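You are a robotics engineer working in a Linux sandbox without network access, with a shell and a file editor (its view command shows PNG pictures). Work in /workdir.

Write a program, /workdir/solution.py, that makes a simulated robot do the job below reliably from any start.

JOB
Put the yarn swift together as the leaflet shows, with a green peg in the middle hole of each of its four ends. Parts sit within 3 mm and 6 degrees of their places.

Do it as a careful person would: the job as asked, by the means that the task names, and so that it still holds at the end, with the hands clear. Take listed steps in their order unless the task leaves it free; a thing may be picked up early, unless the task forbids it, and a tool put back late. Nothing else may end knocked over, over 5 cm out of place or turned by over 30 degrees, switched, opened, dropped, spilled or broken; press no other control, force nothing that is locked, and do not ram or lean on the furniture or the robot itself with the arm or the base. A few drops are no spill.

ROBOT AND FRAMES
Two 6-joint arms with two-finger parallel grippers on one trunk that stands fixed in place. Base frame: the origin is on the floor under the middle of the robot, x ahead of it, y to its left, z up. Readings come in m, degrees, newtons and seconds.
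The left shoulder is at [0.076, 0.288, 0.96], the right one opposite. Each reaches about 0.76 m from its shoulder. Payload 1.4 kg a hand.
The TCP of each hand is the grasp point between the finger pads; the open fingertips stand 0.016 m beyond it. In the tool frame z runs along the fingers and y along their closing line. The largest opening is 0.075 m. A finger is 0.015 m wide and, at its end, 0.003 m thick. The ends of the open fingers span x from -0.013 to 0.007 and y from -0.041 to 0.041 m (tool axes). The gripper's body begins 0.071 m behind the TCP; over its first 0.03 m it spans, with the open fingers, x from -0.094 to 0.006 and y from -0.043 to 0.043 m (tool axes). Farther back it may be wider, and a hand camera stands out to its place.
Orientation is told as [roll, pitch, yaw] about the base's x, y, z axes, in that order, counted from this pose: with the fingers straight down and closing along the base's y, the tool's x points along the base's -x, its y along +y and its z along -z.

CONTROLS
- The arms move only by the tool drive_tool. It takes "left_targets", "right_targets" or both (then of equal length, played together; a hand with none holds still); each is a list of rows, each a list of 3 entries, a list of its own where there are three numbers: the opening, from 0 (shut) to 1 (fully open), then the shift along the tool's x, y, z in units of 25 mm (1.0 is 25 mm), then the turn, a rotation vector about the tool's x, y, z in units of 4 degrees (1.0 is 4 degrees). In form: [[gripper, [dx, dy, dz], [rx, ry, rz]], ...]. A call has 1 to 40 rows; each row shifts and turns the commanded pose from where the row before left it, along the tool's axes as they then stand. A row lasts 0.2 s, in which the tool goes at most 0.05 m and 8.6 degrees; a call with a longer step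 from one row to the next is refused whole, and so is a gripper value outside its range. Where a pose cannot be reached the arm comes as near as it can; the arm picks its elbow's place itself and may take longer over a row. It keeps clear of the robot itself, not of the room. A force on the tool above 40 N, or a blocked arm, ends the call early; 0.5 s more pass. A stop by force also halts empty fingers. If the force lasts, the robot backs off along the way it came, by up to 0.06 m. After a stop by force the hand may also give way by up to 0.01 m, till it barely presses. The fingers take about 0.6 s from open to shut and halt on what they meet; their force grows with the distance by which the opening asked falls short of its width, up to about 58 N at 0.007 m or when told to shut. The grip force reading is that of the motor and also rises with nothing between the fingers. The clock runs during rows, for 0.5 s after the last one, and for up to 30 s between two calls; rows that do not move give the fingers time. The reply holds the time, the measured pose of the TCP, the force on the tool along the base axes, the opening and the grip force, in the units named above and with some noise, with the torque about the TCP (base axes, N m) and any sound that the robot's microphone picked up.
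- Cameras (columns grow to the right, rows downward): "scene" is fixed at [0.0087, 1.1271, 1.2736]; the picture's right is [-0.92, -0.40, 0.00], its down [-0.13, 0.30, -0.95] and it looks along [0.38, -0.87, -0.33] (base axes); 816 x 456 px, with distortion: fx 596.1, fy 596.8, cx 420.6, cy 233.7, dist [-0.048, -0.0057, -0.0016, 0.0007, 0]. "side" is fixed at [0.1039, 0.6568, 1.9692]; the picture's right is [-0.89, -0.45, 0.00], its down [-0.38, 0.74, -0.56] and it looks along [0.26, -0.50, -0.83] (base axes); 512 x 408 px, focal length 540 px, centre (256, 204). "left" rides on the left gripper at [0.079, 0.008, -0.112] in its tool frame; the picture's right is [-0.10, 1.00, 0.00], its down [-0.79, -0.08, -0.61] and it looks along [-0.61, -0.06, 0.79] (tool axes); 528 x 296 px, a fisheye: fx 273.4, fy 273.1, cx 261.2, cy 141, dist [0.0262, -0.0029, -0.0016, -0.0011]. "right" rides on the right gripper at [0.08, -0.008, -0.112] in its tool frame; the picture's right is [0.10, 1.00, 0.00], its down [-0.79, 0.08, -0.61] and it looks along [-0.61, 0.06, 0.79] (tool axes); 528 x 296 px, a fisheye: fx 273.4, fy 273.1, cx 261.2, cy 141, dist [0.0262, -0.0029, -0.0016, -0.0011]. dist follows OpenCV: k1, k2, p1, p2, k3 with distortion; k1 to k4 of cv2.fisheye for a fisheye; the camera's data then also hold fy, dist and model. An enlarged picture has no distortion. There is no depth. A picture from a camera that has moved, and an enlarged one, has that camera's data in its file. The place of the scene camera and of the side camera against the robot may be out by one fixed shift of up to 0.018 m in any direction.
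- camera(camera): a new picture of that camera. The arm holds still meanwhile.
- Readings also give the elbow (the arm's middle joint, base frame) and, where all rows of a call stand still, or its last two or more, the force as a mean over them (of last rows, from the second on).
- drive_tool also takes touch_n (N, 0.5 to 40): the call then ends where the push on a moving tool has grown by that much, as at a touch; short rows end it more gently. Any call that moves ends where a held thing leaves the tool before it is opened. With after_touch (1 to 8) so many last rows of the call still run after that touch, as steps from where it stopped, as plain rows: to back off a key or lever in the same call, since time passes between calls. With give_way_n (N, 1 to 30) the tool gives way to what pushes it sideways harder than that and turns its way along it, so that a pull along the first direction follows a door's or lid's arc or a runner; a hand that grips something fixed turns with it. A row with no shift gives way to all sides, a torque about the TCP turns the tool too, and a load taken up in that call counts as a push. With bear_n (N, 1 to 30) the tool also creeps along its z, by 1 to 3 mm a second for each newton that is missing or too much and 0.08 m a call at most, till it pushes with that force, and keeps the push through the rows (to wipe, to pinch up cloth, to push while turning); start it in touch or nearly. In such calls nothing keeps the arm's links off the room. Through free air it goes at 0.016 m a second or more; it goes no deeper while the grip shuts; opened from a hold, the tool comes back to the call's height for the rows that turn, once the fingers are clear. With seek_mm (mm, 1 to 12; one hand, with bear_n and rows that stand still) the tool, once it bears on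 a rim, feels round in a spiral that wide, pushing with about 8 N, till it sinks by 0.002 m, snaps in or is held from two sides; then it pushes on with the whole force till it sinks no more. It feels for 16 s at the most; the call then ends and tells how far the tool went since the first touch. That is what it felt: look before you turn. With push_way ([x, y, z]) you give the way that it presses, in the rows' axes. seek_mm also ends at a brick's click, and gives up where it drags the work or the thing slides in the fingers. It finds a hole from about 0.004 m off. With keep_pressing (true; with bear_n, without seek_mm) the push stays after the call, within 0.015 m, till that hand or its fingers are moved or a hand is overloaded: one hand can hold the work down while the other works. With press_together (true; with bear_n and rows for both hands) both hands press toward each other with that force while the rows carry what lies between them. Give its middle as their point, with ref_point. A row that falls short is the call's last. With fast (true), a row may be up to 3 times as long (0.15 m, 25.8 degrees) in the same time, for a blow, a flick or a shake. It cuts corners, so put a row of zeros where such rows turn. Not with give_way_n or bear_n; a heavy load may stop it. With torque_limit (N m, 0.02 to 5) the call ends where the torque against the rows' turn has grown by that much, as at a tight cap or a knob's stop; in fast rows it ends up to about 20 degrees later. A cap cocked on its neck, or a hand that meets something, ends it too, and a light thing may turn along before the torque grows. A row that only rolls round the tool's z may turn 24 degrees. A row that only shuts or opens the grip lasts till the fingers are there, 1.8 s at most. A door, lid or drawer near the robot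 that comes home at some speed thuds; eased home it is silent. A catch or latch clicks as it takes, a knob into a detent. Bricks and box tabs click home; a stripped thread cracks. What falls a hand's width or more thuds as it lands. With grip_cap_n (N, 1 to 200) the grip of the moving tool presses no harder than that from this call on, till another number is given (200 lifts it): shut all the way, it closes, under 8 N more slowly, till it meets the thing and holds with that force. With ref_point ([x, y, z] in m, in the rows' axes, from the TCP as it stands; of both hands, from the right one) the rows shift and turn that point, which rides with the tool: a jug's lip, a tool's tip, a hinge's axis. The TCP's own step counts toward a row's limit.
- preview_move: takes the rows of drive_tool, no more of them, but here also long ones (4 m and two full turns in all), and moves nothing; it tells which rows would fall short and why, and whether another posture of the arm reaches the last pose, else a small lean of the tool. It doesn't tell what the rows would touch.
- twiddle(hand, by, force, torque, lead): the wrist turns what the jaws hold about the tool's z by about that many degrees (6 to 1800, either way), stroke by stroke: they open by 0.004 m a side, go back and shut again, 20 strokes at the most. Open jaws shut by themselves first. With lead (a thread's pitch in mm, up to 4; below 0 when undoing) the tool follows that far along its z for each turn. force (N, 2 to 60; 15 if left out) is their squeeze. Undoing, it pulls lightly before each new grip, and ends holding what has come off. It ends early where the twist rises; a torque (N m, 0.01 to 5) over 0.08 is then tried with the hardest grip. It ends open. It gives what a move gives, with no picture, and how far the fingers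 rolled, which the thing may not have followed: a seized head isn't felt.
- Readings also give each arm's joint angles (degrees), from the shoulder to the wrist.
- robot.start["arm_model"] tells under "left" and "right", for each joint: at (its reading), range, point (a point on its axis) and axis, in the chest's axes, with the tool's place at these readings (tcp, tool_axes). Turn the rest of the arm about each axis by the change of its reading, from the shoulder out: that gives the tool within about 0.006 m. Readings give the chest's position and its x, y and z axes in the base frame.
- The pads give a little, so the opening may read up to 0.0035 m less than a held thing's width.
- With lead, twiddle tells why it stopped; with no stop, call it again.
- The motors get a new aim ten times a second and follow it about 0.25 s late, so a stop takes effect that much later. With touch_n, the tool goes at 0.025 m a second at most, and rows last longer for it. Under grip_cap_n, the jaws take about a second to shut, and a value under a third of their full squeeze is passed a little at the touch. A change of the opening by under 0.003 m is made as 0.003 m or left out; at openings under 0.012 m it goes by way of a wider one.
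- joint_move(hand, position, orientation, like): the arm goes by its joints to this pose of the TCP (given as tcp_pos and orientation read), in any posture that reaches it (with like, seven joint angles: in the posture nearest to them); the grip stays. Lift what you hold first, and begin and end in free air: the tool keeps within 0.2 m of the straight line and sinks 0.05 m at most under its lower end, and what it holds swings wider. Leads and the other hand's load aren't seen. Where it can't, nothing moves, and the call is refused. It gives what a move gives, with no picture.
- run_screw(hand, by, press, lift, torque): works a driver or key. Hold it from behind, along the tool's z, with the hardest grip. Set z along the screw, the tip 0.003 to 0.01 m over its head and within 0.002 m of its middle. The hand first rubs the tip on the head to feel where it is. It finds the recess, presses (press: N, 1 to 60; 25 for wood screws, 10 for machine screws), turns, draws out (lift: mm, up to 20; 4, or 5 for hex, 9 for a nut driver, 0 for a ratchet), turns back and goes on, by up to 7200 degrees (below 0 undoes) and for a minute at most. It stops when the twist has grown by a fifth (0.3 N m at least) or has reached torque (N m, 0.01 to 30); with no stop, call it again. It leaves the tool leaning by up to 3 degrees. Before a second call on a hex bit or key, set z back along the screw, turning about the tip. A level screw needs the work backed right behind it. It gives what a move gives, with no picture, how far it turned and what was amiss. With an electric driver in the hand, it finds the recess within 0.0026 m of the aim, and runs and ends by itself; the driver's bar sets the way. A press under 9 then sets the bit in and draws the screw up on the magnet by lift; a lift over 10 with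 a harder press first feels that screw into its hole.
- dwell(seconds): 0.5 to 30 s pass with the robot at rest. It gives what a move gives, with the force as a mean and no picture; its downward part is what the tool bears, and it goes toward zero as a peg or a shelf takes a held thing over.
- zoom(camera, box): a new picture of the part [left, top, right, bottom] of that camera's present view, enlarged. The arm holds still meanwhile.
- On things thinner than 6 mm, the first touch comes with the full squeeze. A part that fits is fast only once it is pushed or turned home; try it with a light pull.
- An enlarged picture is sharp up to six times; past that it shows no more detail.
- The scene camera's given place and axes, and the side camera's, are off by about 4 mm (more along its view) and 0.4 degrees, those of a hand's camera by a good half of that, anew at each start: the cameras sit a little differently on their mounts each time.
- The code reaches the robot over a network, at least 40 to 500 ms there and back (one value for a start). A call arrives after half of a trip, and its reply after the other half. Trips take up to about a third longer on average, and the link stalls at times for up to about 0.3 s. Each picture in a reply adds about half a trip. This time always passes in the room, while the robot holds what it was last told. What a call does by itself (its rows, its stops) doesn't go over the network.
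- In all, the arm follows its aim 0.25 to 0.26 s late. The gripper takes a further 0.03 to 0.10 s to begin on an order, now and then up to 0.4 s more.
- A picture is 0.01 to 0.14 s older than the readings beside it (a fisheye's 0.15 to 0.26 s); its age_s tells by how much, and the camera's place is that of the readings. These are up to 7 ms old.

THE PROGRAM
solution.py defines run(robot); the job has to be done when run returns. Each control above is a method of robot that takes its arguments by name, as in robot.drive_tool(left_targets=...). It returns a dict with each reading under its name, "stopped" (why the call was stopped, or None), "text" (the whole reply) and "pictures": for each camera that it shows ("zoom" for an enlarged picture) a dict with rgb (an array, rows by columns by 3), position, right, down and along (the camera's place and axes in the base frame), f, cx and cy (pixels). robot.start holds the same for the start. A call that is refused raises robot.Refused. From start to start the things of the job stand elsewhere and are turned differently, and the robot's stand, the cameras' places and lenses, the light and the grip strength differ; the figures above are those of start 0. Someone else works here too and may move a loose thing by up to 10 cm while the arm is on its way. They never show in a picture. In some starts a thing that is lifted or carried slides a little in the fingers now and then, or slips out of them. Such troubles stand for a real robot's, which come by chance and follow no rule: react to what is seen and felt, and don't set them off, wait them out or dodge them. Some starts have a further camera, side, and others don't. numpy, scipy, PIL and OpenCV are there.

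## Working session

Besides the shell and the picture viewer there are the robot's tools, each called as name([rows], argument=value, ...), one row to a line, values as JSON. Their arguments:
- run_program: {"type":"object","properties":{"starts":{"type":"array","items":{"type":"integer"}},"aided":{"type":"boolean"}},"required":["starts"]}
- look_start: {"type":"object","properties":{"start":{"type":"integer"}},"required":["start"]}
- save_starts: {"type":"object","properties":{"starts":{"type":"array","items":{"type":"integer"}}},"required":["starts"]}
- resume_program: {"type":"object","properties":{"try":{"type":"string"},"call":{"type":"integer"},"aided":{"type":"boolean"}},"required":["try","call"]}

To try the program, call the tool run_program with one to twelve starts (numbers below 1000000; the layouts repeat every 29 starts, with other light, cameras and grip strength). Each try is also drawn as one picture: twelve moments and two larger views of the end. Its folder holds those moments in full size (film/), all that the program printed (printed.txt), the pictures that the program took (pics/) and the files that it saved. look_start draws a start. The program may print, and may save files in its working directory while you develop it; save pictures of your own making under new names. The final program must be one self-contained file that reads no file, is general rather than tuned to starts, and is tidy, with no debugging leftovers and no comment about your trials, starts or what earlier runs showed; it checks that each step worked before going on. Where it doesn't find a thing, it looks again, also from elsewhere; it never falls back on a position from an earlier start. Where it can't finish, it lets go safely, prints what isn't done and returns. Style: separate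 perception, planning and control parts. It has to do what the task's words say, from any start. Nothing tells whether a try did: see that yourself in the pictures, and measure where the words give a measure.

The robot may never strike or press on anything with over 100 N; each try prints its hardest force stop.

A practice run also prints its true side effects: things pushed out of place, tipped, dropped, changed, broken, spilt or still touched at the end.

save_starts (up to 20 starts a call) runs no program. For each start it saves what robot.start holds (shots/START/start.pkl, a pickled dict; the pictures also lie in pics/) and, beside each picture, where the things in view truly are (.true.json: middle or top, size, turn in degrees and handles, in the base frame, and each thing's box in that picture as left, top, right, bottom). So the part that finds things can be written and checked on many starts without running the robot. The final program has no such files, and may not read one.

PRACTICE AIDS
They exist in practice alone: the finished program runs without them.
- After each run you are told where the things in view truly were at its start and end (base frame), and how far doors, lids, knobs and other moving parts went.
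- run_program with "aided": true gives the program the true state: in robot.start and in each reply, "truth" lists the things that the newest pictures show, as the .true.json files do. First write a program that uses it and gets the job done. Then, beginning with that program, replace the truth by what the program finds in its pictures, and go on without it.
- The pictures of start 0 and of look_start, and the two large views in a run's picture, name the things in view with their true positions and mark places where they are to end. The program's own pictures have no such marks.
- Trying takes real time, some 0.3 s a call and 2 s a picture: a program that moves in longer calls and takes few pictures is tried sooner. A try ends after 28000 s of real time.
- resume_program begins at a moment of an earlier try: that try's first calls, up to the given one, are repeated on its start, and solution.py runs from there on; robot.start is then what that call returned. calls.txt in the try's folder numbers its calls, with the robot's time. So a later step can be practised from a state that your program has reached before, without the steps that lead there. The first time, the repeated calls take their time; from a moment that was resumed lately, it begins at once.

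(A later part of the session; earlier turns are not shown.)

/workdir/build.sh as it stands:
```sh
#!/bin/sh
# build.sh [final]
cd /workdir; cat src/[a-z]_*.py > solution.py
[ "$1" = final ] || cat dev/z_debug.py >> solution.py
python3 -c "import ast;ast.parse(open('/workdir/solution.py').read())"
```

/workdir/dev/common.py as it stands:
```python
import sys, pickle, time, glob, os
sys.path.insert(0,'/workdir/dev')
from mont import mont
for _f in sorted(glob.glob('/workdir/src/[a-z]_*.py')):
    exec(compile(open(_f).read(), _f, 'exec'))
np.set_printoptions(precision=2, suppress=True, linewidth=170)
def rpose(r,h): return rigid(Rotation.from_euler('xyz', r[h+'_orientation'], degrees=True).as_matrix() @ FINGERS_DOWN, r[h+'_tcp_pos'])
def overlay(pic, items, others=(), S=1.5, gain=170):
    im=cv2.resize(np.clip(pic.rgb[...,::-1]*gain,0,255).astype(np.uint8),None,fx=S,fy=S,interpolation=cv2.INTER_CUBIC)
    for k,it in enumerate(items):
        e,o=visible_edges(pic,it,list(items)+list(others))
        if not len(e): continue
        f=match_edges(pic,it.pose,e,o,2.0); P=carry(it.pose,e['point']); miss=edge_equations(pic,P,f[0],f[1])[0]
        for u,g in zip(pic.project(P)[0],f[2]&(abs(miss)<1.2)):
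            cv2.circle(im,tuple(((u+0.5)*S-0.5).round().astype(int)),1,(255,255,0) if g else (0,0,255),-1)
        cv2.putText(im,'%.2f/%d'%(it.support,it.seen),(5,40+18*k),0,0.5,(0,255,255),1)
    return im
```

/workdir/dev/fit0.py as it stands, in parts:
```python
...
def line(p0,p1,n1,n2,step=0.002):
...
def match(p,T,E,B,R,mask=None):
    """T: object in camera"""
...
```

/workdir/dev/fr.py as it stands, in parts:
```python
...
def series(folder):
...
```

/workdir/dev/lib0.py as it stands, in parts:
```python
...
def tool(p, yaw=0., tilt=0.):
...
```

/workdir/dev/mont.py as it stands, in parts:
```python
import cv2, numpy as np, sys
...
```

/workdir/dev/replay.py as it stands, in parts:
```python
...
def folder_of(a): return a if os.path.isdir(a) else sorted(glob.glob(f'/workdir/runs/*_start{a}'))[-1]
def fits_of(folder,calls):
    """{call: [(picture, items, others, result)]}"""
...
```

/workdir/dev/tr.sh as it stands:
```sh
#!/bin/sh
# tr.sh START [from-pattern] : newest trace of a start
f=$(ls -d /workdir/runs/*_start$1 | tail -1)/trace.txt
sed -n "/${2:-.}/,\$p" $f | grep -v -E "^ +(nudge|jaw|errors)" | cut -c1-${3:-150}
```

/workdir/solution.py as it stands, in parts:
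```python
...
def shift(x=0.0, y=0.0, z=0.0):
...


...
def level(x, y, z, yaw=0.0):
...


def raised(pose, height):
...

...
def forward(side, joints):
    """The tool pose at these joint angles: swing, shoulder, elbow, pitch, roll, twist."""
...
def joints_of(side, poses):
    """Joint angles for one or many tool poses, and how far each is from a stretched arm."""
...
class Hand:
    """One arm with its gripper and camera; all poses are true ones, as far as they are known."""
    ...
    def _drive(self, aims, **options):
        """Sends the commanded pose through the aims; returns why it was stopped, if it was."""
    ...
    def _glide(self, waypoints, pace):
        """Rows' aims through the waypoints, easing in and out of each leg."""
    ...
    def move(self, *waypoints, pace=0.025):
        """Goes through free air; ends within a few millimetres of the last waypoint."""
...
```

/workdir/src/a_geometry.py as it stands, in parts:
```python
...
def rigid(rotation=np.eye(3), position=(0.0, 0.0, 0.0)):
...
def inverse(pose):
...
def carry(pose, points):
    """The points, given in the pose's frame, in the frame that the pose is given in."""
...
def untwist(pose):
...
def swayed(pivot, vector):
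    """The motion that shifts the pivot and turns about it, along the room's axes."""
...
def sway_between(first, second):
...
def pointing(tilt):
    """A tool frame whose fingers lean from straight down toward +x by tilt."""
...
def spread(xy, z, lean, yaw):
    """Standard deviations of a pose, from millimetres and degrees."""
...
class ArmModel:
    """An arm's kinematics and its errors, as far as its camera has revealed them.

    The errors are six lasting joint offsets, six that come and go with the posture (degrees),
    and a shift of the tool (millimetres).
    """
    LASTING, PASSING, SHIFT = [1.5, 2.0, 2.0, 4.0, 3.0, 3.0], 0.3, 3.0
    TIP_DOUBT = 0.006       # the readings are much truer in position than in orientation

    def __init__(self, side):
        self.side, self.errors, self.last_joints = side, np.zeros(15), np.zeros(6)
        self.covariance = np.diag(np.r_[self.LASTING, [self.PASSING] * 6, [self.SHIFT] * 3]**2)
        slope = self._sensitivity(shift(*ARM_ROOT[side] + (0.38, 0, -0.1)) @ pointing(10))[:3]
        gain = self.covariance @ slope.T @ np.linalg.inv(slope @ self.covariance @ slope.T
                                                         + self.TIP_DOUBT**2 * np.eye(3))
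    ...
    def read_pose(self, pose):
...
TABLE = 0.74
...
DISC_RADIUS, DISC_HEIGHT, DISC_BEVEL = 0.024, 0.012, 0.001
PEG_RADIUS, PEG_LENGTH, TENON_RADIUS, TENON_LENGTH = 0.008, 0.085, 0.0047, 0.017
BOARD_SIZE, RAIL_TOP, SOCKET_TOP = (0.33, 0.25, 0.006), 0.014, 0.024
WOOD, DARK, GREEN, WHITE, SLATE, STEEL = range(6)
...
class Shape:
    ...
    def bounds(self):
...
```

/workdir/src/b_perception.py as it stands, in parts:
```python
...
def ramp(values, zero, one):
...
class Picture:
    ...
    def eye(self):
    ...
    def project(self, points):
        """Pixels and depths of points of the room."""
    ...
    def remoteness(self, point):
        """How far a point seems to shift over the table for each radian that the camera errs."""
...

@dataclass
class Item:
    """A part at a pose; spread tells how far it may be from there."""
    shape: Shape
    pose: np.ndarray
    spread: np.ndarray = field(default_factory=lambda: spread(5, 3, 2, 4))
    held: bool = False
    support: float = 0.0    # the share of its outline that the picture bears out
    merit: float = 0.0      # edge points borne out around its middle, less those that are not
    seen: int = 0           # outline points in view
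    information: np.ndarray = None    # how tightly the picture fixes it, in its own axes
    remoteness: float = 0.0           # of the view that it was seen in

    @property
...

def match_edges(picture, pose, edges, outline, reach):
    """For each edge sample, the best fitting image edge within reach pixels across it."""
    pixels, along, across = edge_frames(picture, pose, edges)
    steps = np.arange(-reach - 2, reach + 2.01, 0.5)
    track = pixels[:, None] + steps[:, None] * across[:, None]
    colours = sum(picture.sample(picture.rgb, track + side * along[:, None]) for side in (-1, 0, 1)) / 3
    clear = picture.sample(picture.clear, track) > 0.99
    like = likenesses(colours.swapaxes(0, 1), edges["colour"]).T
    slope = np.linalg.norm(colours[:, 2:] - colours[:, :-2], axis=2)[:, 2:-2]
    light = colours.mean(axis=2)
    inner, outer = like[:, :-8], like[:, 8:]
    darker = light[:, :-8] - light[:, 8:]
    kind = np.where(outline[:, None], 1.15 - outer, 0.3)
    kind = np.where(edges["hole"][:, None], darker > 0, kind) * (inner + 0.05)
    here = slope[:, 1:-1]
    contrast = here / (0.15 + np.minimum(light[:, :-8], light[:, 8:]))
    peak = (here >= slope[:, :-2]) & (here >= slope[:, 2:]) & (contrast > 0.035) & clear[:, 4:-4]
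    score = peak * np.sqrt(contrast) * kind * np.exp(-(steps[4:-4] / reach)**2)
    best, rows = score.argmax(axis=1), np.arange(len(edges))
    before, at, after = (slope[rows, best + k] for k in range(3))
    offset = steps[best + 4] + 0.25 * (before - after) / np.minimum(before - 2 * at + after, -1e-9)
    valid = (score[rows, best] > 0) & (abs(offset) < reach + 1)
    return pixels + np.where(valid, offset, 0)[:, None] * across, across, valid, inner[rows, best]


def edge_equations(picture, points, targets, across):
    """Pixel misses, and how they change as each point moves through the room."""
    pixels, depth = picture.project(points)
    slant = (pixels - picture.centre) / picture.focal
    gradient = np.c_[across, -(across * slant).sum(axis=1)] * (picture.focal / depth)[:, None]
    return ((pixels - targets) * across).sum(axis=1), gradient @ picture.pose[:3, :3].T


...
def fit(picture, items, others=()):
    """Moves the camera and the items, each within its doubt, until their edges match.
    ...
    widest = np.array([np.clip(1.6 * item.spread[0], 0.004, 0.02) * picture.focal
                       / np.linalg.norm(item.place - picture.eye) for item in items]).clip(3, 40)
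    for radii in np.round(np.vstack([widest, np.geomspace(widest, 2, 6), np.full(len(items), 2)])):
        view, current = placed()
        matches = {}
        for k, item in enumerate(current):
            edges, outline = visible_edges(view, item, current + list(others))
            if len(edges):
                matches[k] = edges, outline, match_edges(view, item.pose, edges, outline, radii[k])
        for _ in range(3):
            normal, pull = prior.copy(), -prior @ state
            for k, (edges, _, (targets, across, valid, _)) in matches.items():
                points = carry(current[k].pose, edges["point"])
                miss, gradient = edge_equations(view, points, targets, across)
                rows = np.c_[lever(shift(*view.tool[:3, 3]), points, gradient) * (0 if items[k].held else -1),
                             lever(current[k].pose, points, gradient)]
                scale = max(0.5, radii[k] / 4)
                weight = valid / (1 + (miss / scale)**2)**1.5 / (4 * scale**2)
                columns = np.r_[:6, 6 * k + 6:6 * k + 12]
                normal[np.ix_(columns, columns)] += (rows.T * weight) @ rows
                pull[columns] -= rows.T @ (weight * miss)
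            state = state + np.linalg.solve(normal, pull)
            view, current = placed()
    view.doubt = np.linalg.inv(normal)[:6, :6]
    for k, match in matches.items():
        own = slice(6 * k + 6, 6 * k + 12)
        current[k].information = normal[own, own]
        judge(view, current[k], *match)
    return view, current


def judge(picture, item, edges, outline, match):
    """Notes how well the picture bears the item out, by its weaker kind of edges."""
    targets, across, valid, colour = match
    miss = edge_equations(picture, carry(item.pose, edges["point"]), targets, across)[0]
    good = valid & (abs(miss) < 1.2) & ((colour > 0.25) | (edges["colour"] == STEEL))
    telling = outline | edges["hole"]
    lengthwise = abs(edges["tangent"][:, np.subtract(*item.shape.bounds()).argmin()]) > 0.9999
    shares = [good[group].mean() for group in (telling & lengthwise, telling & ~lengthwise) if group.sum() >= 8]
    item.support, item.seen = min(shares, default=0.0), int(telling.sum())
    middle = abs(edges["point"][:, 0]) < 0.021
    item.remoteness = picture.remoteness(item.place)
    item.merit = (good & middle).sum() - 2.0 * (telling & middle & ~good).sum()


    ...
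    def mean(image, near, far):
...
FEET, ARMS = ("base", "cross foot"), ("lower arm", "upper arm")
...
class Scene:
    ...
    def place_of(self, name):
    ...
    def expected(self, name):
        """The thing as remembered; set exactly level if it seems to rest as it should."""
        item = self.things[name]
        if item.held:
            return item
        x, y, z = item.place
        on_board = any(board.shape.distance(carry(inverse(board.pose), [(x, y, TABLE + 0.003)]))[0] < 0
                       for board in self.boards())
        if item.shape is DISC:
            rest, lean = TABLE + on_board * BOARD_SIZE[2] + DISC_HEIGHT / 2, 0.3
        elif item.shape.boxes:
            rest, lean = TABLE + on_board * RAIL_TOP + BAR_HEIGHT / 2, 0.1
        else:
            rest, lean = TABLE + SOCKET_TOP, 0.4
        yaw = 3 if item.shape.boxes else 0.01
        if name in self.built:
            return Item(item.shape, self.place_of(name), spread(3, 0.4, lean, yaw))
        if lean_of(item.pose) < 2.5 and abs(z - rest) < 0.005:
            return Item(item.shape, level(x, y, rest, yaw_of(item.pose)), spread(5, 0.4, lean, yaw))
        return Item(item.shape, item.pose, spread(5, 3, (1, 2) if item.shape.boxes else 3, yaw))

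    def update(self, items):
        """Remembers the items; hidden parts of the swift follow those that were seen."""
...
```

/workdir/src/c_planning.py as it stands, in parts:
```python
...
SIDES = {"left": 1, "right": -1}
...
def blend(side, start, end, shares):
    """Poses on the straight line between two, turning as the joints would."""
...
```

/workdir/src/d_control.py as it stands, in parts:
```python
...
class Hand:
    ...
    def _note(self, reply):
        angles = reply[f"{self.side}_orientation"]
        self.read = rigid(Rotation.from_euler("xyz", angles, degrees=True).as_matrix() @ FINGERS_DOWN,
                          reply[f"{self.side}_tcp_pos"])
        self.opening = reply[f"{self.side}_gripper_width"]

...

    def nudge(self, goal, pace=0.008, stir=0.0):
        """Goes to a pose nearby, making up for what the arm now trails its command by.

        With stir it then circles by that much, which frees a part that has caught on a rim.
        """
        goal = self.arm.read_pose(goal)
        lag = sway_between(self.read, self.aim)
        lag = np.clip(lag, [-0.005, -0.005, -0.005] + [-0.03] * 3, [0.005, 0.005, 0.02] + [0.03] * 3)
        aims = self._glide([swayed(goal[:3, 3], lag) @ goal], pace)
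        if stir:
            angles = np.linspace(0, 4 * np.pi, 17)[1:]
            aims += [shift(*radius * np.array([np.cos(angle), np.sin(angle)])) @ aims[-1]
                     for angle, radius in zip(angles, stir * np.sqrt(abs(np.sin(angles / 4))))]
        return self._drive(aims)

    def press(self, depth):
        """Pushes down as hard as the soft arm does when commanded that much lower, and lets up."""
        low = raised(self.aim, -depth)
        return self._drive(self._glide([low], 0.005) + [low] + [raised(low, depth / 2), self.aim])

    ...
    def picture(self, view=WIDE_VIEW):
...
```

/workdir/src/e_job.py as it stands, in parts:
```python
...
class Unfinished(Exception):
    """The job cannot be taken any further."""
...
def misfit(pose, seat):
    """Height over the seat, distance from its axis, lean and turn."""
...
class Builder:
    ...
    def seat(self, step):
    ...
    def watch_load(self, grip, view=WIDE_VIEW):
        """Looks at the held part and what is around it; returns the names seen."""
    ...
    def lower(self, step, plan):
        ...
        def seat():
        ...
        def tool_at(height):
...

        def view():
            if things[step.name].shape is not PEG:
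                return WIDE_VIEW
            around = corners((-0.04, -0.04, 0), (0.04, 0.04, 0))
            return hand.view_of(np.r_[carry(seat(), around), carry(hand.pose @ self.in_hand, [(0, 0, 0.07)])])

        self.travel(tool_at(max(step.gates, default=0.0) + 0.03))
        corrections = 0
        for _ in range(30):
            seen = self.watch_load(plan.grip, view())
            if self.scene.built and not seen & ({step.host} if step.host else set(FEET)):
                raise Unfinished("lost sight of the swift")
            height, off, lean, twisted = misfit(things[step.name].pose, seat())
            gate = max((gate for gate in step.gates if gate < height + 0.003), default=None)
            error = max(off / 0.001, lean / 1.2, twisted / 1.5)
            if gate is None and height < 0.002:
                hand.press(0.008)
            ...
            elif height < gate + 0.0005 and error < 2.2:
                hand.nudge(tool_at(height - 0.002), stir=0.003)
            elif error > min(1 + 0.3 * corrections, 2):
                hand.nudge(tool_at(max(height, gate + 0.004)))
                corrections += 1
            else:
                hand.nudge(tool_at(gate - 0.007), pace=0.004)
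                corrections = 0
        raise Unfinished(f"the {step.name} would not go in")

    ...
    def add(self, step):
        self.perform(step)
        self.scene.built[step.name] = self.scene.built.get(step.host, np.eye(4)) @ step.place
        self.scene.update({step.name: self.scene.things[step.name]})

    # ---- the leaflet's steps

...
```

View /workdir/dev/m1.png

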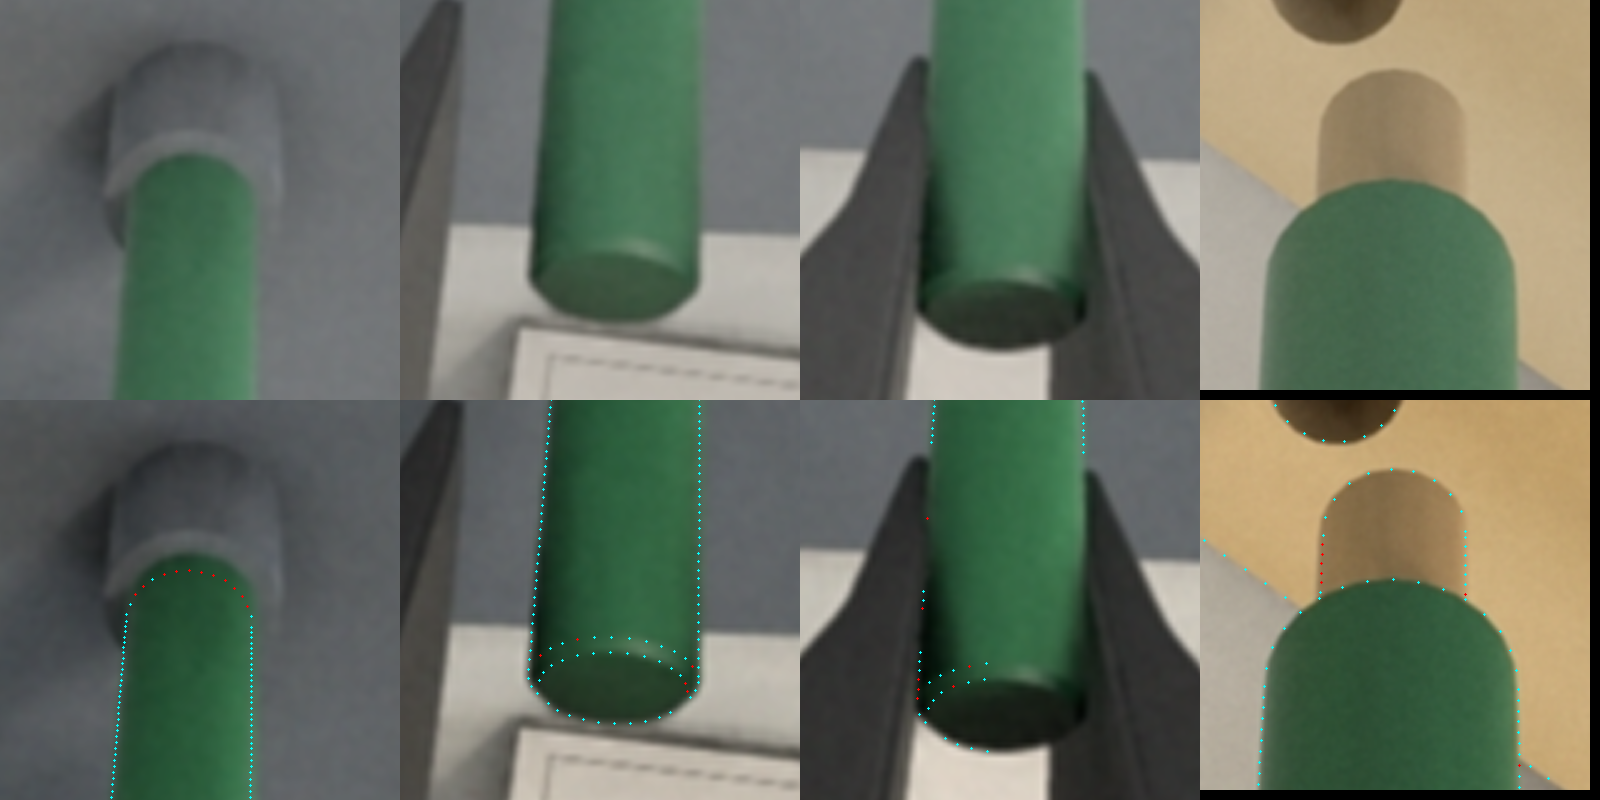

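```bash
cd /workdir && cat > dev/e5.py <<'EOF'
from replay import *
calls=[200,202,204,206,208,210,213,215,218,220]
F=fits_of(folder_of('0'),calls)
pickle.dump({c:F[c][-1] for c in F},open('/tmp/pegfits.pkl','wb'))
for c in calls:
    p,items,others,(q,res)=F[c][-1]
    k=[i for i,it in enumerate(items) if it.shape.colour==GREEN][0]
    it=res[k]
    q2=copy.copy(q); q2.doubt=np.diag(spread(.01,.01,.001,.001)**2)
    loose=replace(it,spread=spread(6,6,5,0.01))
    for _ in range(2): loose=fit(q2,[loose],others)[1][0]
    print(c,'doubt',np.sqrt(np.diag(p.doubt))*[1e3,1e3,1e3,57,57,57],'s %.2f -> %.2f'%(it.support,loose.support),'d',sway_between(it.pose,loose.pose)*[1e3,1e3,1e3,57,57,57],'hand',untwist(inverse(q.tool@pointing(-20)@rigid(np.eye(3)))@loose.pose)[:3]*1000)
EOF
python3 dev/e5.py | grep -v Not
```

```text
200 doubt [2.23 2.66 2.74 0.33 0.53 0.57] s 0.88 -> 0.88 d [-0.19 -0.04  0.14 -0.03  0.09 -0.  ] hand [   8.25    9.02 -153.11]
202 doubt [1.9  2.52 1.88 0.28 0.4  0.56] s 0.78 -> 0.80 d [-0.03 -0.02 -0.12 -0.03  0.13 -0.  ] hand [  -0.8     0.21 -117.03]
204 doubt [1.86 2.43 1.7  0.27 0.37 0.56] s 0.65 -> 1.00 d [-1.82 -0.02 -0.83 -0.01  1.88 -0.01] hand [  2.09   0.14 -76.43]
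206 doubt [1.68 2.27 1.13 0.24 0.31 0.56] s 0.73 -> 1.00 d [-1.94 -0.1   0.15 -0.08  1.08 -0.  ] hand [ -0.11  -0.37 -68.55]
208 doubt [1.62 2.18 1.13 0.22 0.3  0.56] s 0.61 -> 1.00 d [-2.18 -0.19  0.05 -0.14  1.33 -0.  ] hand [ -2.05  -0.49 -68.34]
210 doubt [1.56 2.08 1.03 0.21 0.29 0.55] s 0.67 -> 0.99 d [-2.28 -0.1   0.19 -0.07  1.21 -0.  ] hand [ -1.54  -0.43 -69.96]
213 doubt [1.76 2.25 1.7  0.24 0.37 0.56] s 0.74 -> 0.77 d [-0.28 -0.02  0.23  0.   -0.04  0.  ] hand [ -3.36   2.47 -69.37]
215 doubt [2.17 2.41 2.36 0.33 0.47 0.58] s 0.79 -> 0.79 d [-0.03 -0.05  0.09 -0.1   0.08  0.  ] hand [ -3.93   2.28 -68.58]
218 doubt [2.97 4.39 2.84 0.49 0.49 0.54] s 0.57 -> 0.53 d [-0.04  0.   -0.06 -0.01 -0.03  0.  ] hand [ -3.13   2.89 -69.47]
220 doubt [1.68 2.   0.99 0.21 0.24 0.44] s 0.61 -> 0.61 d [ 0.  0. -0. -0. -0.  0.] hand [ -3.18   2.89 -69.36]
```

```bash
cd /workdir && cat > dev/fr2.py <<'EOF'
from fr import *
rows=[]
for folder in sys.argv[1:]:
    S=series(folder)
    for side in SIDES:
        R=S[side]
        for a,b in zip(R,R[1:]):
            if a[6] is None or b[6] is None: continue
            d=b[1][-1]-b[1][0]
            if abs(d).max()>12: continue
            rows.append((side=='right',a[6]-a[1][-1],d,b[6]-b[1][-1],b[5][side+'_gripper_width']))
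W,H=520,400; im=np.full((2*H,3*W,3),255,np.uint8)
for j in range(6):
    ox,oy=(j%3)*W+W//2,(j//3)*H+H//2
    for g in np.arange(-3,3.1,0.5): cv2.line(im,(ox+int(g*80),oy-190),(ox+int(g*80),oy+190),(225,)*3 if g else (0,0,0),1)
    for g in np.arange(-1.5,1.6,0.5): cv2.line(im,(ox-250,oy+int(g*120)),(ox+250,oy+int(g*120)),(225,)*3 if g else (0,0,0),1)
    cv2.putText(im,'joint %d'%j,(ox-240,oy-170),0,0.6,(0,0,0),1)
    for r,e0,d,e1,w in rows:
        cv2.circle(im,(ox+int(np.clip(e0[j]-d[j],-3,3)*80),oy-int(np.clip(e1[j],-1.6,1.6)*120)),3,(0,0,255) if r else (255,0,0),-1)
cv2.imwrite('dev/m1.png',im); print(len(rows))
EOF
python3 dev/fr2.py runs/011_start0 runs/013_start0 runs/014_start0
```

```text
124
```

View /workdir/dev/m1.png

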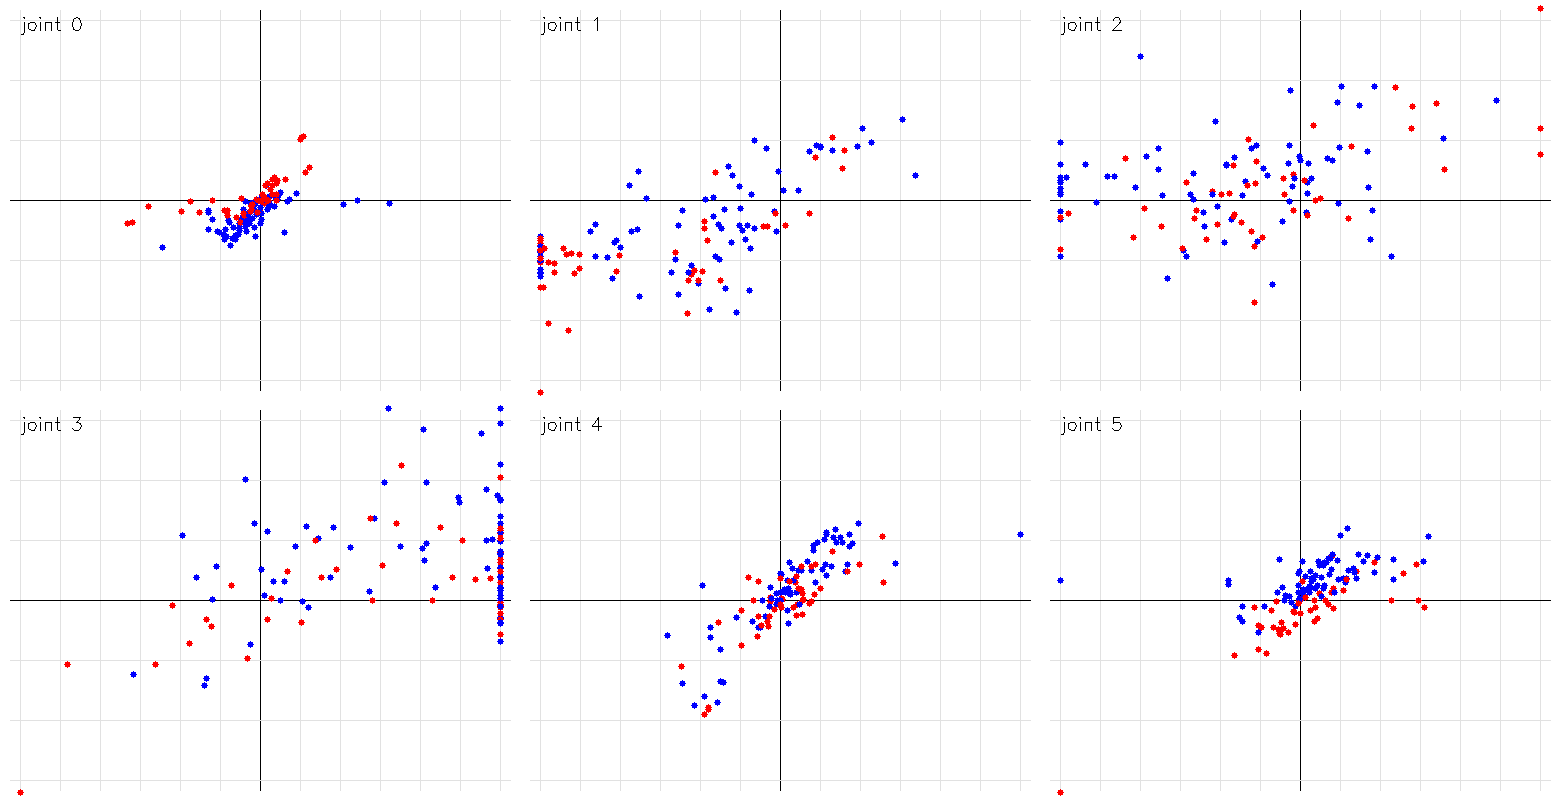

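```bash
cd /workdir && cat > dev/p_friction.py <<'EOF'

import pickle
def run(robot):
    rng=np.random.default_rng(1); log=[]
    class R:
        start=robot.start
        def drive_tool(s,**k):
            s.last=robot.drive_tool(**k); return s.last
    r=R()
    for side,pose in (("right",level(0.45,-0.05,0.93,45)@pointing(35)),("left",level(0.42,0.1,0.93,-20)@pointing(15))):
        h=Hand(r,side)
        h.move(raised(h.pose,0.05),pose)
        def note(tag):
            q=np.array(r.last[side+"_joint angles"])[[0,1,3,4,5,6]]
            log.append((side,tag,h.aim.copy(),h.read.copy(),q))
        note("start")
        for dz in (-0.01,-0.01,0.01,0.01):
            h._drive(h._glide([raised(h.aim,dz)],0.004)); note("step%+.0f"%(dz*1000))
            for _ in range(2): h._drive([h.aim]*4); note("rest")
        for dz in [-0.002]*8+[0.002]*8:
            h._drive([raised(h.aim,dz)]); note("small%+.0f"%(dz*1000))
        home=h.aim
        for k in range(14):
            h._drive([shift(*rng.normal(0,0.002,3))@home]); note("random")
        for k in range(14):
            goal=shift(*rng.normal(0,0.002,3))@home; q=joints_of(side,goal)[0]
            band=np.array([0.3,0.8,0.6,0.6,0.5,0.4])*[1,1,-1,1,1,1]
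            aims=[]
            for a in (1.3,-1.1,0.9,-0.7,0.5,-0.25,0): aims+=[forward(side,q+a*band)]*2
            h._drive(aims); note("degauss")
        for k in range(14):
            goal=shift(*rng.normal(0,0.002,3))@home; q=joints_of(side,goal)[0]
            band=np.array([0.3,0.8,0.6,0.6,0.5,0.4])*[1,-1,-1,1,1,1]
            h._drive([forward(side,q+a*band) for a in (2,2,2,1.5,1,0.6,0.3,0)]); note("oneway")
        h.move(level(0.24,0.34*SIDES[side],1.02)@pointing(10))
    pickle.dump(log,open("log.pkl","wb"))
EOF
cat src/[a-z]_*.py dev/p_friction.py > solution.py
```

```text
(no output)
```

run_program(starts=[0], aided=true)

```text
start 0: the program ran to its end; ended at 286 s after 144 calls; force stops 0; side effects: none; picture: runs/015_start0/film.png
truly, at the start (base frame, m): swift base middle [0.494, -0.008, 0.77], turned -12.0 degrees; dark cross foot middle [0.486, 0.196, 0.763], turned -14.0 degrees; bearing disc middle [0.653, -0.287, 0.752], turned -36.0 degrees; swift arm middle [0.505, 0.273, 0.763], turned -14.0 degrees; swift arm middle [0.524, 0.351, 0.763], turned -14.0 degrees; green yarn peg middle [0.411, -0.324, 0.798], turned -84.0 degrees; green yarn peg middle [0.421, -0.423, 0.798], turned -84.0 degrees; green yarn peg middle [0.51, -0.313, 0.798], turned -84.0 degrees; green yarn peg middle [0.521, -0.412, 0.798], turned -84.0 degrees; closet door middle [0.377, -0.766, 1.056], slid to 0.88 (shut 0.0, open 0.88); swift bar board middle [0.505, 0.273, 0.747], turned -104.0 degrees; swift peg board middle [0.516, -0.373, 0.752], turned -84.0 degrees
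truly, at the end (base frame, m): swift base middle [0.494, -0.008, 0.77], turned -12.0 degrees; dark cross foot middle [0.486, 0.196, 0.763], turned -14.0 degrees; bearing disc middle [0.653, -0.287, 0.752], turned -36.0 degrees; swift arm middle [0.505, 0.273, 0.763], turned -14.0 degrees; swift arm middle [0.524, 0.351, 0.763], turned -14.0 degrees; green yarn peg middle [0.411, -0.324, 0.798], turned -84.0 degrees; green yarn peg middle [0.421, -0.423, 0.798], turned -84.0 degrees; green yarn peg middle [0.51, -0.313, 0.798], turned -84.0 degrees; green yarn peg middle [0.521, -0.412, 0.798], turned -84.0 degrees; swift bar board middle [0.505, 0.273, 0.747], turned -104.0 degrees; swift peg board middle [0.516, -0.373, 0.752], turned -84.0 degrees; closet door middle [0.377, -0.766, 1.056], slid to 0.88 (shut 0.0, open 0.88)
truly, parts that move: closet door slides from 0 (shut) to 880 (open) mm: 880 at the start, 880 to 880 on the way, 880 at the end
```

```bash
cd /workdir && ./build.sh && cat > dev/e6.py <<'EOF'
from common import *
L=pickle.load(open(sorted(glob.glob('runs/*_start0/log.pkl'))[-1],'rb'))
f=lambda v:' '.join('%5.2f'%x for x in v)
for side in ('right','left'):
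    G={}
    for s,tag,aim,read,q in L:
        if s!=side: continue
        e=joints_of(s,read)[0]-joints_of(s,aim)[0]; p=(read-aim)[:3,3]*1000
        if tag in ('random','degauss','oneway'): G.setdefault(tag,[]).append(np.r_[p,e])
        elif side=='right' or 'small' in tag: print('%-8s'%tag,f(p),'|',f(e))
    for tag,v in G.items(): print(side,tag,'mean',f(np.mean(v,0)),'\n          std',f(np.std(v,0)))
EOF
python3 dev/e6.py
```

```text
start     0.00  0.00  0.00 |  0.00  0.00  0.00  0.00  0.00  0.00
step-10   0.90 -1.20  0.10 | -0.04  0.33 -0.37  0.04  0.00  0.04
rest      0.90 -1.20  0.10 | -0.04  0.33 -0.37  0.04  0.00  0.04
rest      0.90 -1.20  0.10 | -0.04  0.33 -0.37  0.04  0.00  0.04
step-10   0.80 -1.10  0.10 | -0.04  0.17 -0.22 -0.09  0.00  0.04
rest      0.80 -1.10  0.10 | -0.04  0.17 -0.22 -0.09  0.00  0.04
rest      0.80 -1.10  0.00 | -0.04  0.29 -0.31  0.02  0.00  0.04
step+10   0.80 -0.80 -1.30 |  0.01 -0.07  0.34 -0.55  0.00  0.09
rest      0.90 -0.80 -1.30 |  0.03 -0.05  0.32 -0.55  0.00  0.07
rest      0.90 -0.80 -1.30 |  0.03 -0.05  0.32 -0.55  0.00  0.07
step+10   0.90 -0.70 -1.30 |  0.04 -0.08  0.35 -0.56  0.00  0.06
rest      0.90 -0.70 -1.20 |  0.04 -0.20  0.44 -0.67  0.00  0.06
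rest      0.90 -0.70 -1.20 |  0.04 -0.20  0.44 -0.67  0.00  0.06
small-2   1.00 -0.90  0.70 |  0.03 -0.07 -0.14 -0.22  0.00  0.07
small-2   0.70 -1.20  0.30 | -0.06  0.04 -0.15 -0.18  0.00  0.16
small-2   0.70 -1.20 -0.40 | -0.06  0.14 -0.07 -0.21  0.00  0.16
small-2   0.60 -1.10 -0.40 | -0.06  0.24 -0.16 -0.08  0.00  0.16
small-2   0.70 -1.20 -1.40 | -0.06  0.23  0.08 -0.31  0.00  0.16
small-2   0.70 -1.10 -1.00 | -0.04  0.10  0.10 -0.35  0.00  0.14
small-2   0.70 -1.20 -0.80 | -0.06  0.26 -0.09 -0.17  0.00  0.16
small-2   0.80 -1.30 -0.80 | -0.06  0.29 -0.12 -0.17  0.00  0.16
small+2   0.60 -0.80 -2.10 | -0.02  0.26  0.22 -0.34 -0.00  0.11
small+2   0.50 -0.60 -1.70 | -0.00  0.10  0.28 -0.39  0.00  0.10
small+2   0.50 -0.70 -2.40 | -0.02  0.09  0.46 -0.55  0.00  0.12
small+2   0.60 -0.70 -2.40 | -0.00  0.10  0.45 -0.55  0.00  0.10
small+2  -0.20 -0.40 -2.00 | -0.07 -0.06  0.53 -0.47  0.00  0.17
small+2  -0.20 -0.60 -1.10 | -0.10 -0.12  0.37 -0.39  0.00  0.20
small+2   0.00 -0.80 -1.00 | -0.10 -0.19  0.40 -0.49  0.00  0.20
small+2   0.00 -0.40 -1.20 | -0.05 -0.26  0.52 -0.55  0.00  0.15
right random mean  0.12 -0.87 -1.13 -0.09  0.02  0.23 -0.33  0.00  0.20 
          std  0.73  0.63  0.73  0.15  0.19  0.22  0.14  0.00  0.16
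right degauss mean  0.15 -1.34 -1.54 -0.17 -0.03  0.37 -0.55  0.01  0.20 
          std  0.76  0.44  0.63  0.09  0.21  0.31  0.28  0.14  0.12
right oneway mean  0.99 -1.21 -1.64 -0.08 -0.46  0.77 -1.10  0.11  0.23 
          std  0.46  0.42  0.68  0.10  0.19  0.18  0.10  0.10  0.15
small-2  -1.30 -0.60 -1.40 | -0.15  0.03  0.26 -0.08  0.06  0.34
small-2  -0.80 -0.70  0.50 | -0.13  0.01 -0.13  0.24  0.07  0.33
small-2  -0.80 -0.70  0.80 | -0.14 -0.10 -0.04  0.15  0.09  0.33
small-2  -1.70 -0.30  0.20 | -0.15 -0.21  0.26  0.06  0.07  0.34
small-2  -1.10 -0.50  1.30 | -0.14 -0.20 -0.01  0.22  0.09  0.32
small-2  -0.40 -0.40  2.40 | -0.08 -0.20 -0.25  0.36  0.09  0.27
small-2  -0.40 -1.00  2.40 | -0.12 -0.24 -0.17  0.21 -0.01  0.21
small-2  -0.10 -0.40  2.90 | -0.08 -0.35 -0.12  0.18  0.09  0.16
small+2  -0.30 -0.60  1.10 | -0.11 -0.31  0.23 -0.21  0.10  0.19
small+2   0.00 -0.00  0.00 | -0.01 -0.19  0.29 -0.30  0.09  0.20
small+2   0.30 -0.60 -0.20 | -0.07 -0.15  0.29 -0.43  0.09  0.15
small+2   0.30 -0.70  0.50 | -0.08 -0.06 -0.00 -0.12  0.08  0.16
small+2  -0.70 -0.40 -1.00 | -0.10 -0.16  0.48 -0.41  0.07  0.19
small+2  -0.80 -0.00 -2.20 | -0.05 -0.01  0.51 -0.39  0.02  0.15
small+2  -0.30  0.10 -1.90 | -0.00  0.07  0.32 -0.29  0.01  0.10
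small+2  -0.60 -0.10 -2.20 | -0.04  0.13  0.29 -0.22  0.00  0.14
left random mean -0.53  0.13 -1.27 -0.03  0.02  0.25 -0.15  0.04  0.09 
          std  0.70  0.68  1.20  0.09  0.20  0.27  0.17  0.06  0.11
left degauss mean -0.53 -0.43 -0.59 -0.03  0.11 -0.04  0.09 -0.15 -0.03 
          std  0.45  0.38  1.03  0.04  0.19  0.32  0.24  0.13  0.09
left oneway mean  0.92  0.12  2.19  0.04 -0.08 -0.36  0.23  0.14  0.14 
          std  0.60  0.53  0.79  0.11  0.17  0.21  0.15  0.13  0.10
```

```bash
cd /workdir && python3 - <<'EOF'
p='src/d_control.py'; s=open(p).read()
old=s[s.index("    def nudge("):s.index("    def press(")]
new='''    def nudge(self, goal, pace=0.008, stir=0.0):
        """Goes to a pose nearby, making up for what the arm now trails its command by.

        With stir it circles by that much on the way, so that a part finds its way past a rim.
        """
        goal = self.arm.read_pose(goal)
        lag = sway_between(self.read, self.aim)
        lag = np.clip(lag, [-0.005, -0.005, -0.005] + [-0.03] * 3, [0.005, 0.005, 0.02] + [0.03] * 3)
        aim = swayed(goal[:3, 3], lag) @ goal
        if not stir:
            return self._drive(self._glide([aim], pace))
        shares = np.linspace(0, 1, 19)[1:]
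        circles = stir * np.minimum(1, 5 * np.minimum(shares, 1 - shares)) * np.exp(6j * np.pi * shares)
        return self._drive([shift(offset.real, offset.imag) @ pose
                            for offset, pose in zip(circles, blend(self.side, self.aim, aim, shares))])

'''
s=s.replace(old,new); open(p,'w').write(s)

p='src/e_job.py'; s=open(p).read()
old=s[s.index("        corrections = 0\n        for _ in range(30)"):s.index('        raise Unfinished(f"the {step.name} would not go in")')]
new='''        corrections, pushes, pushed_at = 0, 0, None
        for _ in range(40):
            seen = self.watch_load(plan.grip, view())
            if self.scene.built and not seen & ({step.host} if step.host else set(FEET)):
                raise Unfinished("lost sight of the swift")
            height, off, lean, twisted = misfit(things[step.name].pose, seat())
            gate = max((gate for gate in step.gates if gate < height + 0.0045), default=None)
            error = max(off / 0.0012, lean / 1.2, twisted / 1.5)
            caught, pushed_at = gate is not None and gate == pushed_at, None
            if gate is None and height < 0.002:
                hand.press(0.008)
                return
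            if gate is None:
                hand.nudge(tool_at(max(height - 0.02, -0.001)))
            elif height > gate + 0.016:
                hand.nudge(tool_at(gate + 0.008))
            elif caught and error < 1.6 and pushes % 2:
                hand.nudge(tool_at(height - 0.005), stir=0.0035)
                pushes, pushed_at = pushes + 1, gate
            elif caught or error > min(1 + 0.25 * corrections, 1.8):
                hand.nudge(tool_at(max(height, gate + 0.005)))
                corrections += 1
            else:
                hand.nudge(tool_at(gate - 0.008), stir=0.002)
                corrections, pushes, pushed_at = 0, pushes | 1, gate
'''
s=s.replace(old,new)
s=s.replace('''        self.scene.update({step.name: self.scene.things[step.name]})
''','''        self.scene.update({step.name: self.scene.things[step.name]})
        self.scene.things[step.name].pose = self.scene.place_of(step.name)
''')
open(p,'w').write(s)

p='src/a_geometry.py'; s=open(p).read()
s=s.replace("0.008, 0.085, 0.0047, 0.017","0.008, 0.085, 0.00485, 0.017")
s=s.replace("[1.5, 2.0, 2.0, 4.0, 3.0, 3.0], 0.3, 3.0","[1.5, 2.0, 2.0, 4.0, 3.0, 3.0], 0.45, 3.0")
open(p,'w').write(s)

p='src/b_perception.py'; s=open(p).read()
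s=s.replace("rest, lean = TABLE + SOCKET_TOP, 0.4","rest, lean = TABLE + SOCKET_TOP, 1.2")
s=s.replace('''    return pixels + np.where(valid, offset, 0)[:, None] * across, across, valid, inner[rows, best]
''','''    targets = pixels + np.where(valid, offset, 0)[:, None] * across
    return Match(edges, outline, targets, across, valid, inner[rows, best], contrast[rows, best])
''')
s=s.replace('''def match_edges(picture, pose, edges, outline, reach):''','''@dataclass
class Match:
    """Edge samples of a part, each with the picture's edge that was found for it."""
    edges: np.ndarray
    outline: np.ndarray     # whether the sample is on the part's outline
    targets: np.ndarray     # pixels
    across: np.ndarray
    valid: np.ndarray
    likeness: np.ndarray    # of the pixels on the part's side
    contrast: np.ndarray


def match_edges(picture, pose, edges, outline, reach):''')
s=s.replace('''def edge_equations(picture, points, targets, across):
    """Pixel misses, and how they change as each point moves through the room."""
    pixels, depth = picture.project(points)
''','''def edge_equations(picture, points, match):
    """Pixel misses, and how they change as each point moves through the room."""
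    (pixels, depth), targets, across = picture.project(points), match.targets, match.across
''')
s=s.replace("matches[k] = edges, outline, match_edges(view, item.pose, edges, outline, radii[k])","matches[k] = match_edges(view, item.pose, edges, outline, radii[k])")
s=s.replace('''            for k, (edges, _, (targets, across, valid, _)) in matches.items():
                points = carry(current[k].pose, edges["point"])
                miss, gradient = edge_equations(view, points, targets, across)
''','''            for k, match in matches.items():
                points = carry(current[k].pose, match.edges["point"])
                miss, gradient = edge_equations(view, points, match)
''')
s=s.replace('''                weight = valid / (1 + (miss / scale)**2)**1.5 / (4 * scale**2)
''','''                weight = match.valid / (1 + (miss / scale)**2)**1.5 / (4 * scale**2)
                weight[points[:, 2] < TABLE + 0.002] *= 0.25    # shadows blur the edges on the table
''')
s=s.replace("judge(view, current[k], *match)","judge(view, current[k], match)")
old=s[s.index("def judge("):s.index("    item.remoteness = picture")]
new='''def judge(picture, item, match):
    """Notes how well the picture bears the item out, by its weaker kind of edges."""
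    edges = match.edges
    near = match.valid & (abs(edge_equations(picture, carry(item.pose, edges["point"]), match)[0]) < 1.2)
    coloured = match.likeness > 0.25
    good = near & (coloured | (match.contrast > 0.12) | (edges["colour"] == STEEL))
    telling = match.outline | edges["hole"]
    lengthwise = abs(edges["tangent"][:, np.subtract(*item.shape.bounds()).argmin()]) > 0.9999
    shares = [good[group].mean() for group in (telling & lengthwise, telling & ~lengthwise) if group.sum() >= 8]
    item.support = min(shares, default=0.0) * ramp((good & coloured).sum() / max(good.sum(), 1), 0.05, 0.3)
    item.seen = int(telling.sum())
'''
s=s.replace(old,new)
open(p,'w').write(s)
p='dev/common.py'; s=open(p).read()
s=s.replace("miss=edge_equations(pic,P,f[0],f[1])[0]","miss=edge_equations(pic,P,f)[0]").replace("f[2]&(abs","f.valid&(abs")
open(p,'w').write(s)
EOF
./build.sh; python3 dev/replay.py runs/014_start0 3 | cut -c1-100
```

```text
Traceback (most recent call last):
  File "/workdir/dev/replay.py", line 33, in <module>
    F=fits_of(folder_of(sys.argv[1]),calls); ims=[]
  File "/workdir/dev/replay.py", line 27, in fits_of
    try: run(R)
         ~~~^^^
  File "/workdir/src/e_job.py", line 264, in run
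    builder.build()
    ~~~~~~~~~~~~~^^
  File "/workdir/src/e_job.py", line 243, in build
    self.survey()
    ~~~~~~~~~~~^^
  File "/workdir/src/e_job.py", line 92, in survey
    self.look(missing=missing)
    ~~~~~~~~~^^^^^^^^^^^^^^^^^
  File "/workdir/src/e_job.py", line 68, in look
    sighting.discover(name)
    ~~~~~~~~~~~~~~~~~^^^^^^
  File "/workdir/src/b_perception.py", line 524, in discover
    trial.confirm({name: guess})
    ~~~~~~~~~~~~~^^^^^^^^^^^^^^^
  File "/workdir/src/b_perception.py", line 486, in confirm
    picture, items = fit(self.picture, list(guesses.values()), self._cover(guesses))
                     ~~~^^^^^^^^^^^^^^^^^^^^^^^^^^^^^^^^^^^^^^^^^^^^^^^^^^^^^^^^^^^^
  File "/workdir/dev/replay.py", line 23, in spy
    r=inner(picture,items,others)
  File "/workdir/src/b_perception.py", line 291, in fit
    judge(view, current[k], match)
    ~~~~~^^^^^^^^^^^^^^^^^^^^^^^^^
  File "/workdir/src/b_perception.py", line 307, in judge
    item.merit = (good & middle).sum() - 2.0 * (telling & middle & ~good).sum()
                         ^^^^^^
NameError: name 'middle' is not defined
```

run_program(starts=[0], aided=true)

```text
start 0: the program crashed; ended at 7 s after 3 calls; force stops 0; side effects: none; picture: runs/016_start0/film.png
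truly, at the start (base frame, m): swift base middle [0.494, -0.008, 0.77], turned -12.0 degrees; dark cross foot middle [0.486, 0.196, 0.763], turned -14.0 degrees; bearing disc middle [0.653, -0.287, 0.752], turned -36.0 degrees; swift arm middle [0.505, 0.273, 0.763], turned -14.0 degrees; swift arm middle [0.524, 0.351, 0.763], turned -14.0 degrees; green yarn peg middle [0.411, -0.324, 0.798], turned -84.0 degrees; green yarn peg middle [0.421, -0.423, 0.798], turned -84.0 degrees; green yarn peg middle [0.51, -0.313, 0.798], turned -84.0 degrees; green yarn peg middle [0.521, -0.412, 0.798], turned -84.0 degrees; closet door middle [0.377, -0.766, 1.056], slid to 0.88 (shut 0.0, open 0.88); swift bar board middle [0.505, 0.273, 0.747], turned -104.0 degrees; swift peg board middle [0.516, -0.373, 0.752], turned -84.0 degrees
truly, at the end (base frame, m): swift base middle [0.494, -0.008, 0.77], turned -12.0 degrees; dark cross foot middle [0.486, 0.196, 0.763], turned -14.0 degrees; bearing disc middle [0.653, -0.287, 0.752], turned -36.0 degrees; swift arm middle [0.505, 0.273, 0.763], turned -14.0 degrees; swift arm middle [0.524, 0.351, 0.763], turned -14.0 degrees; green yarn peg middle [0.411, -0.324, 0.798], turned -84.0 degrees; green yarn peg middle [0.421, -0.423, 0.798], turned -84.0 degrees; green yarn peg middle [0.51, -0.313, 0.798], turned -84.0 degrees; green yarn peg middle [0.521, -0.412, 0.798], turned -84.0 degrees; swift peg board middle [0.516, -0.373, 0.752], turned -84.0 degrees; swift bar board middle [0.505, 0.273, 0.747], turned -104.0 degrees
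truly, parts that move: closet door slides from 0 (shut) to 880 (open) mm: 880 at the start, 880 to 880 on the way, 880 at the end
Traceback (most recent call last):
  File "solution.py", line 1571, in run
    try: _run(_Robot(robot))
         ~~~~^^^^^^^^^^^^^^^
  File "solution.py", line 1499, in run
    builder.build()
    ~~~~~~~~~~~~~^^
  File "solution.py", line 1478, in build
    self.survey()
    ~~~~~~~~~~~^^
  File "solution.py", line 1327, in survey
    self.look(missing=missing)
    ~~~~~~~~~^^^^^^^^^^^^^^^^^
  File "solution.py", line 1532, in outer
    out = inner(self, *a, **k)
  File "solution.py", line 1303, in look
    sighting.discover(name)
    ~~~~~~~~~~~~~~~~~^^^^^^
  File "solution.py", line 942, in discover
    trial.confirm({name: guess})
    ~~~~~~~~~~~~~^^^^^^^^^^^^^^^
  File "solution.py", line 904, in confirm
    picture, items = fit(self.picture, list(guesses.values()), self._cover(guesses))
                     ~~~^^^^^^^^^^^^^^^^^^^^^^^^^^^^^^^^^^^^^^^^^^^^^^^^^^^^^^^^^^^^
  File "solution.py", line 709, in fit
    judge(view, current[k], match)
    ~~~~~^^^^^^^^^^^^^^^^^^^^^^^^^
  File "solution.py", line 725, in judge
    item.merit = (good & middle).sum() - 2.0 * (telling & middle & ~good).sum()
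                         ^^^^^^
NameError: name 'middle' is not defined
```

```bash
cd /workdir && dev/tr.sh 0 "STEP cross" 125 | grep -v grasp | head -120
```

```text
(no output)
```

```bash
cd /workdir && python3 - <<'EOF'
p='src/b_perception.py'; s=open(p).read()
s=s.replace('''    item.remoteness = picture.remoteness(item.place)
    item.merit''','''    item.remoteness = picture.remoteness(item.place)
    middle = abs(edges["point"][:, 0]) < 0.021
    item.merit''')
open(p,'w').write(s)
EOF
./build.sh; python3 dev/replay.py runs/014_start0 3 | cut -c1-100; python3 -c "import pyflakes" 2>&1 | tail -1; git --version; git init -q 2>/dev/null; printf 'runs\nshots\npics\nstart0\n*.png\n__pycache__\n' > .gitignore; git add -A >/dev/null 2>&1; git -c user.name=x -c user.email=x@x commit -qm wip 2>&1 | tail -1
```

```text
3 [['0.92/218/m16'], ['0.95/414/m197'], ['0.95/414/m198'], ['0.95/414/m197'], ['0.95/414/m203'], ['0
ModuleNotFoundError: No module named 'pyflakes'
bash: line 83: git: command not foundbash: git: command not found
```

run_program(starts=[0], aided=true)

```text
start 0: the program ran to its end; ended at 361 s after 228 calls; force stops 0; side effects: swift arm is still touched; picture: runs/017_start0/film.png
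truly, at the start (base frame, m): swift base middle [0.494, -0.008, 0.77], turned -12.0 degrees; dark cross foot middle [0.486, 0.196, 0.763], turned -14.0 degrees; bearing disc middle [0.653, -0.287, 0.752], turned -36.0 degrees; swift arm middle [0.505, 0.273, 0.763], turned -14.0 degrees; swift arm middle [0.524, 0.351, 0.763], turned -14.0 degrees; green yarn peg middle [0.411, -0.324, 0.798], turned -84.0 degrees; green yarn peg middle [0.421, -0.423, 0.798], turned -84.0 degrees; green yarn peg middle [0.51, -0.313, 0.798], turned -84.0 degrees; green yarn peg middle [0.521, -0.412, 0.798], turned -84.0 degrees; closet door middle [0.377, -0.766, 1.056], slid to 0.88 (shut 0.0, open 0.88); swift bar board middle [0.505, 0.273, 0.747], turned -104.0 degrees; swift peg board middle [0.516, -0.373, 0.752], turned -84.0 degrees
truly, at the end (base frame, m): swift base middle [0.432, -0.009, 0.77], turned 4.0 degrees; dark cross foot middle [0.432, -0.009, 0.749], turned -86.0 degrees; bearing disc middle [0.432, -0.009, 0.764], turned 25.0 degrees; swift arm middle [0.432, -0.009, 0.779], turned 4.0 degrees; swift arm middle [0.297, 0.338, 0.991], turned -1.0 degrees; green yarn peg middle [0.411, -0.324, 0.798], turned -84.0 degrees; green yarn peg middle [0.421, -0.423, 0.798], turned -84.0 degrees; green yarn peg middle [0.51, -0.313, 0.798], turned -84.0 degrees; green yarn peg middle [0.521, -0.412, 0.798], turned -84.0 degrees; swift peg board middle [0.516, -0.373, 0.752], turned -84.0 degrees; swift bar board middle [0.505, 0.273, 0.747], turned -104.0 degrees
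truly, parts that move: closet door slides from 0 (shut) to 880 (open) mm: 880 at the start, 880 to 880 on the way, 880 at the end
Trying again: the cross foot slipped out of the fingers.
Not finished: lost sight of the upper arm in the hand.
```

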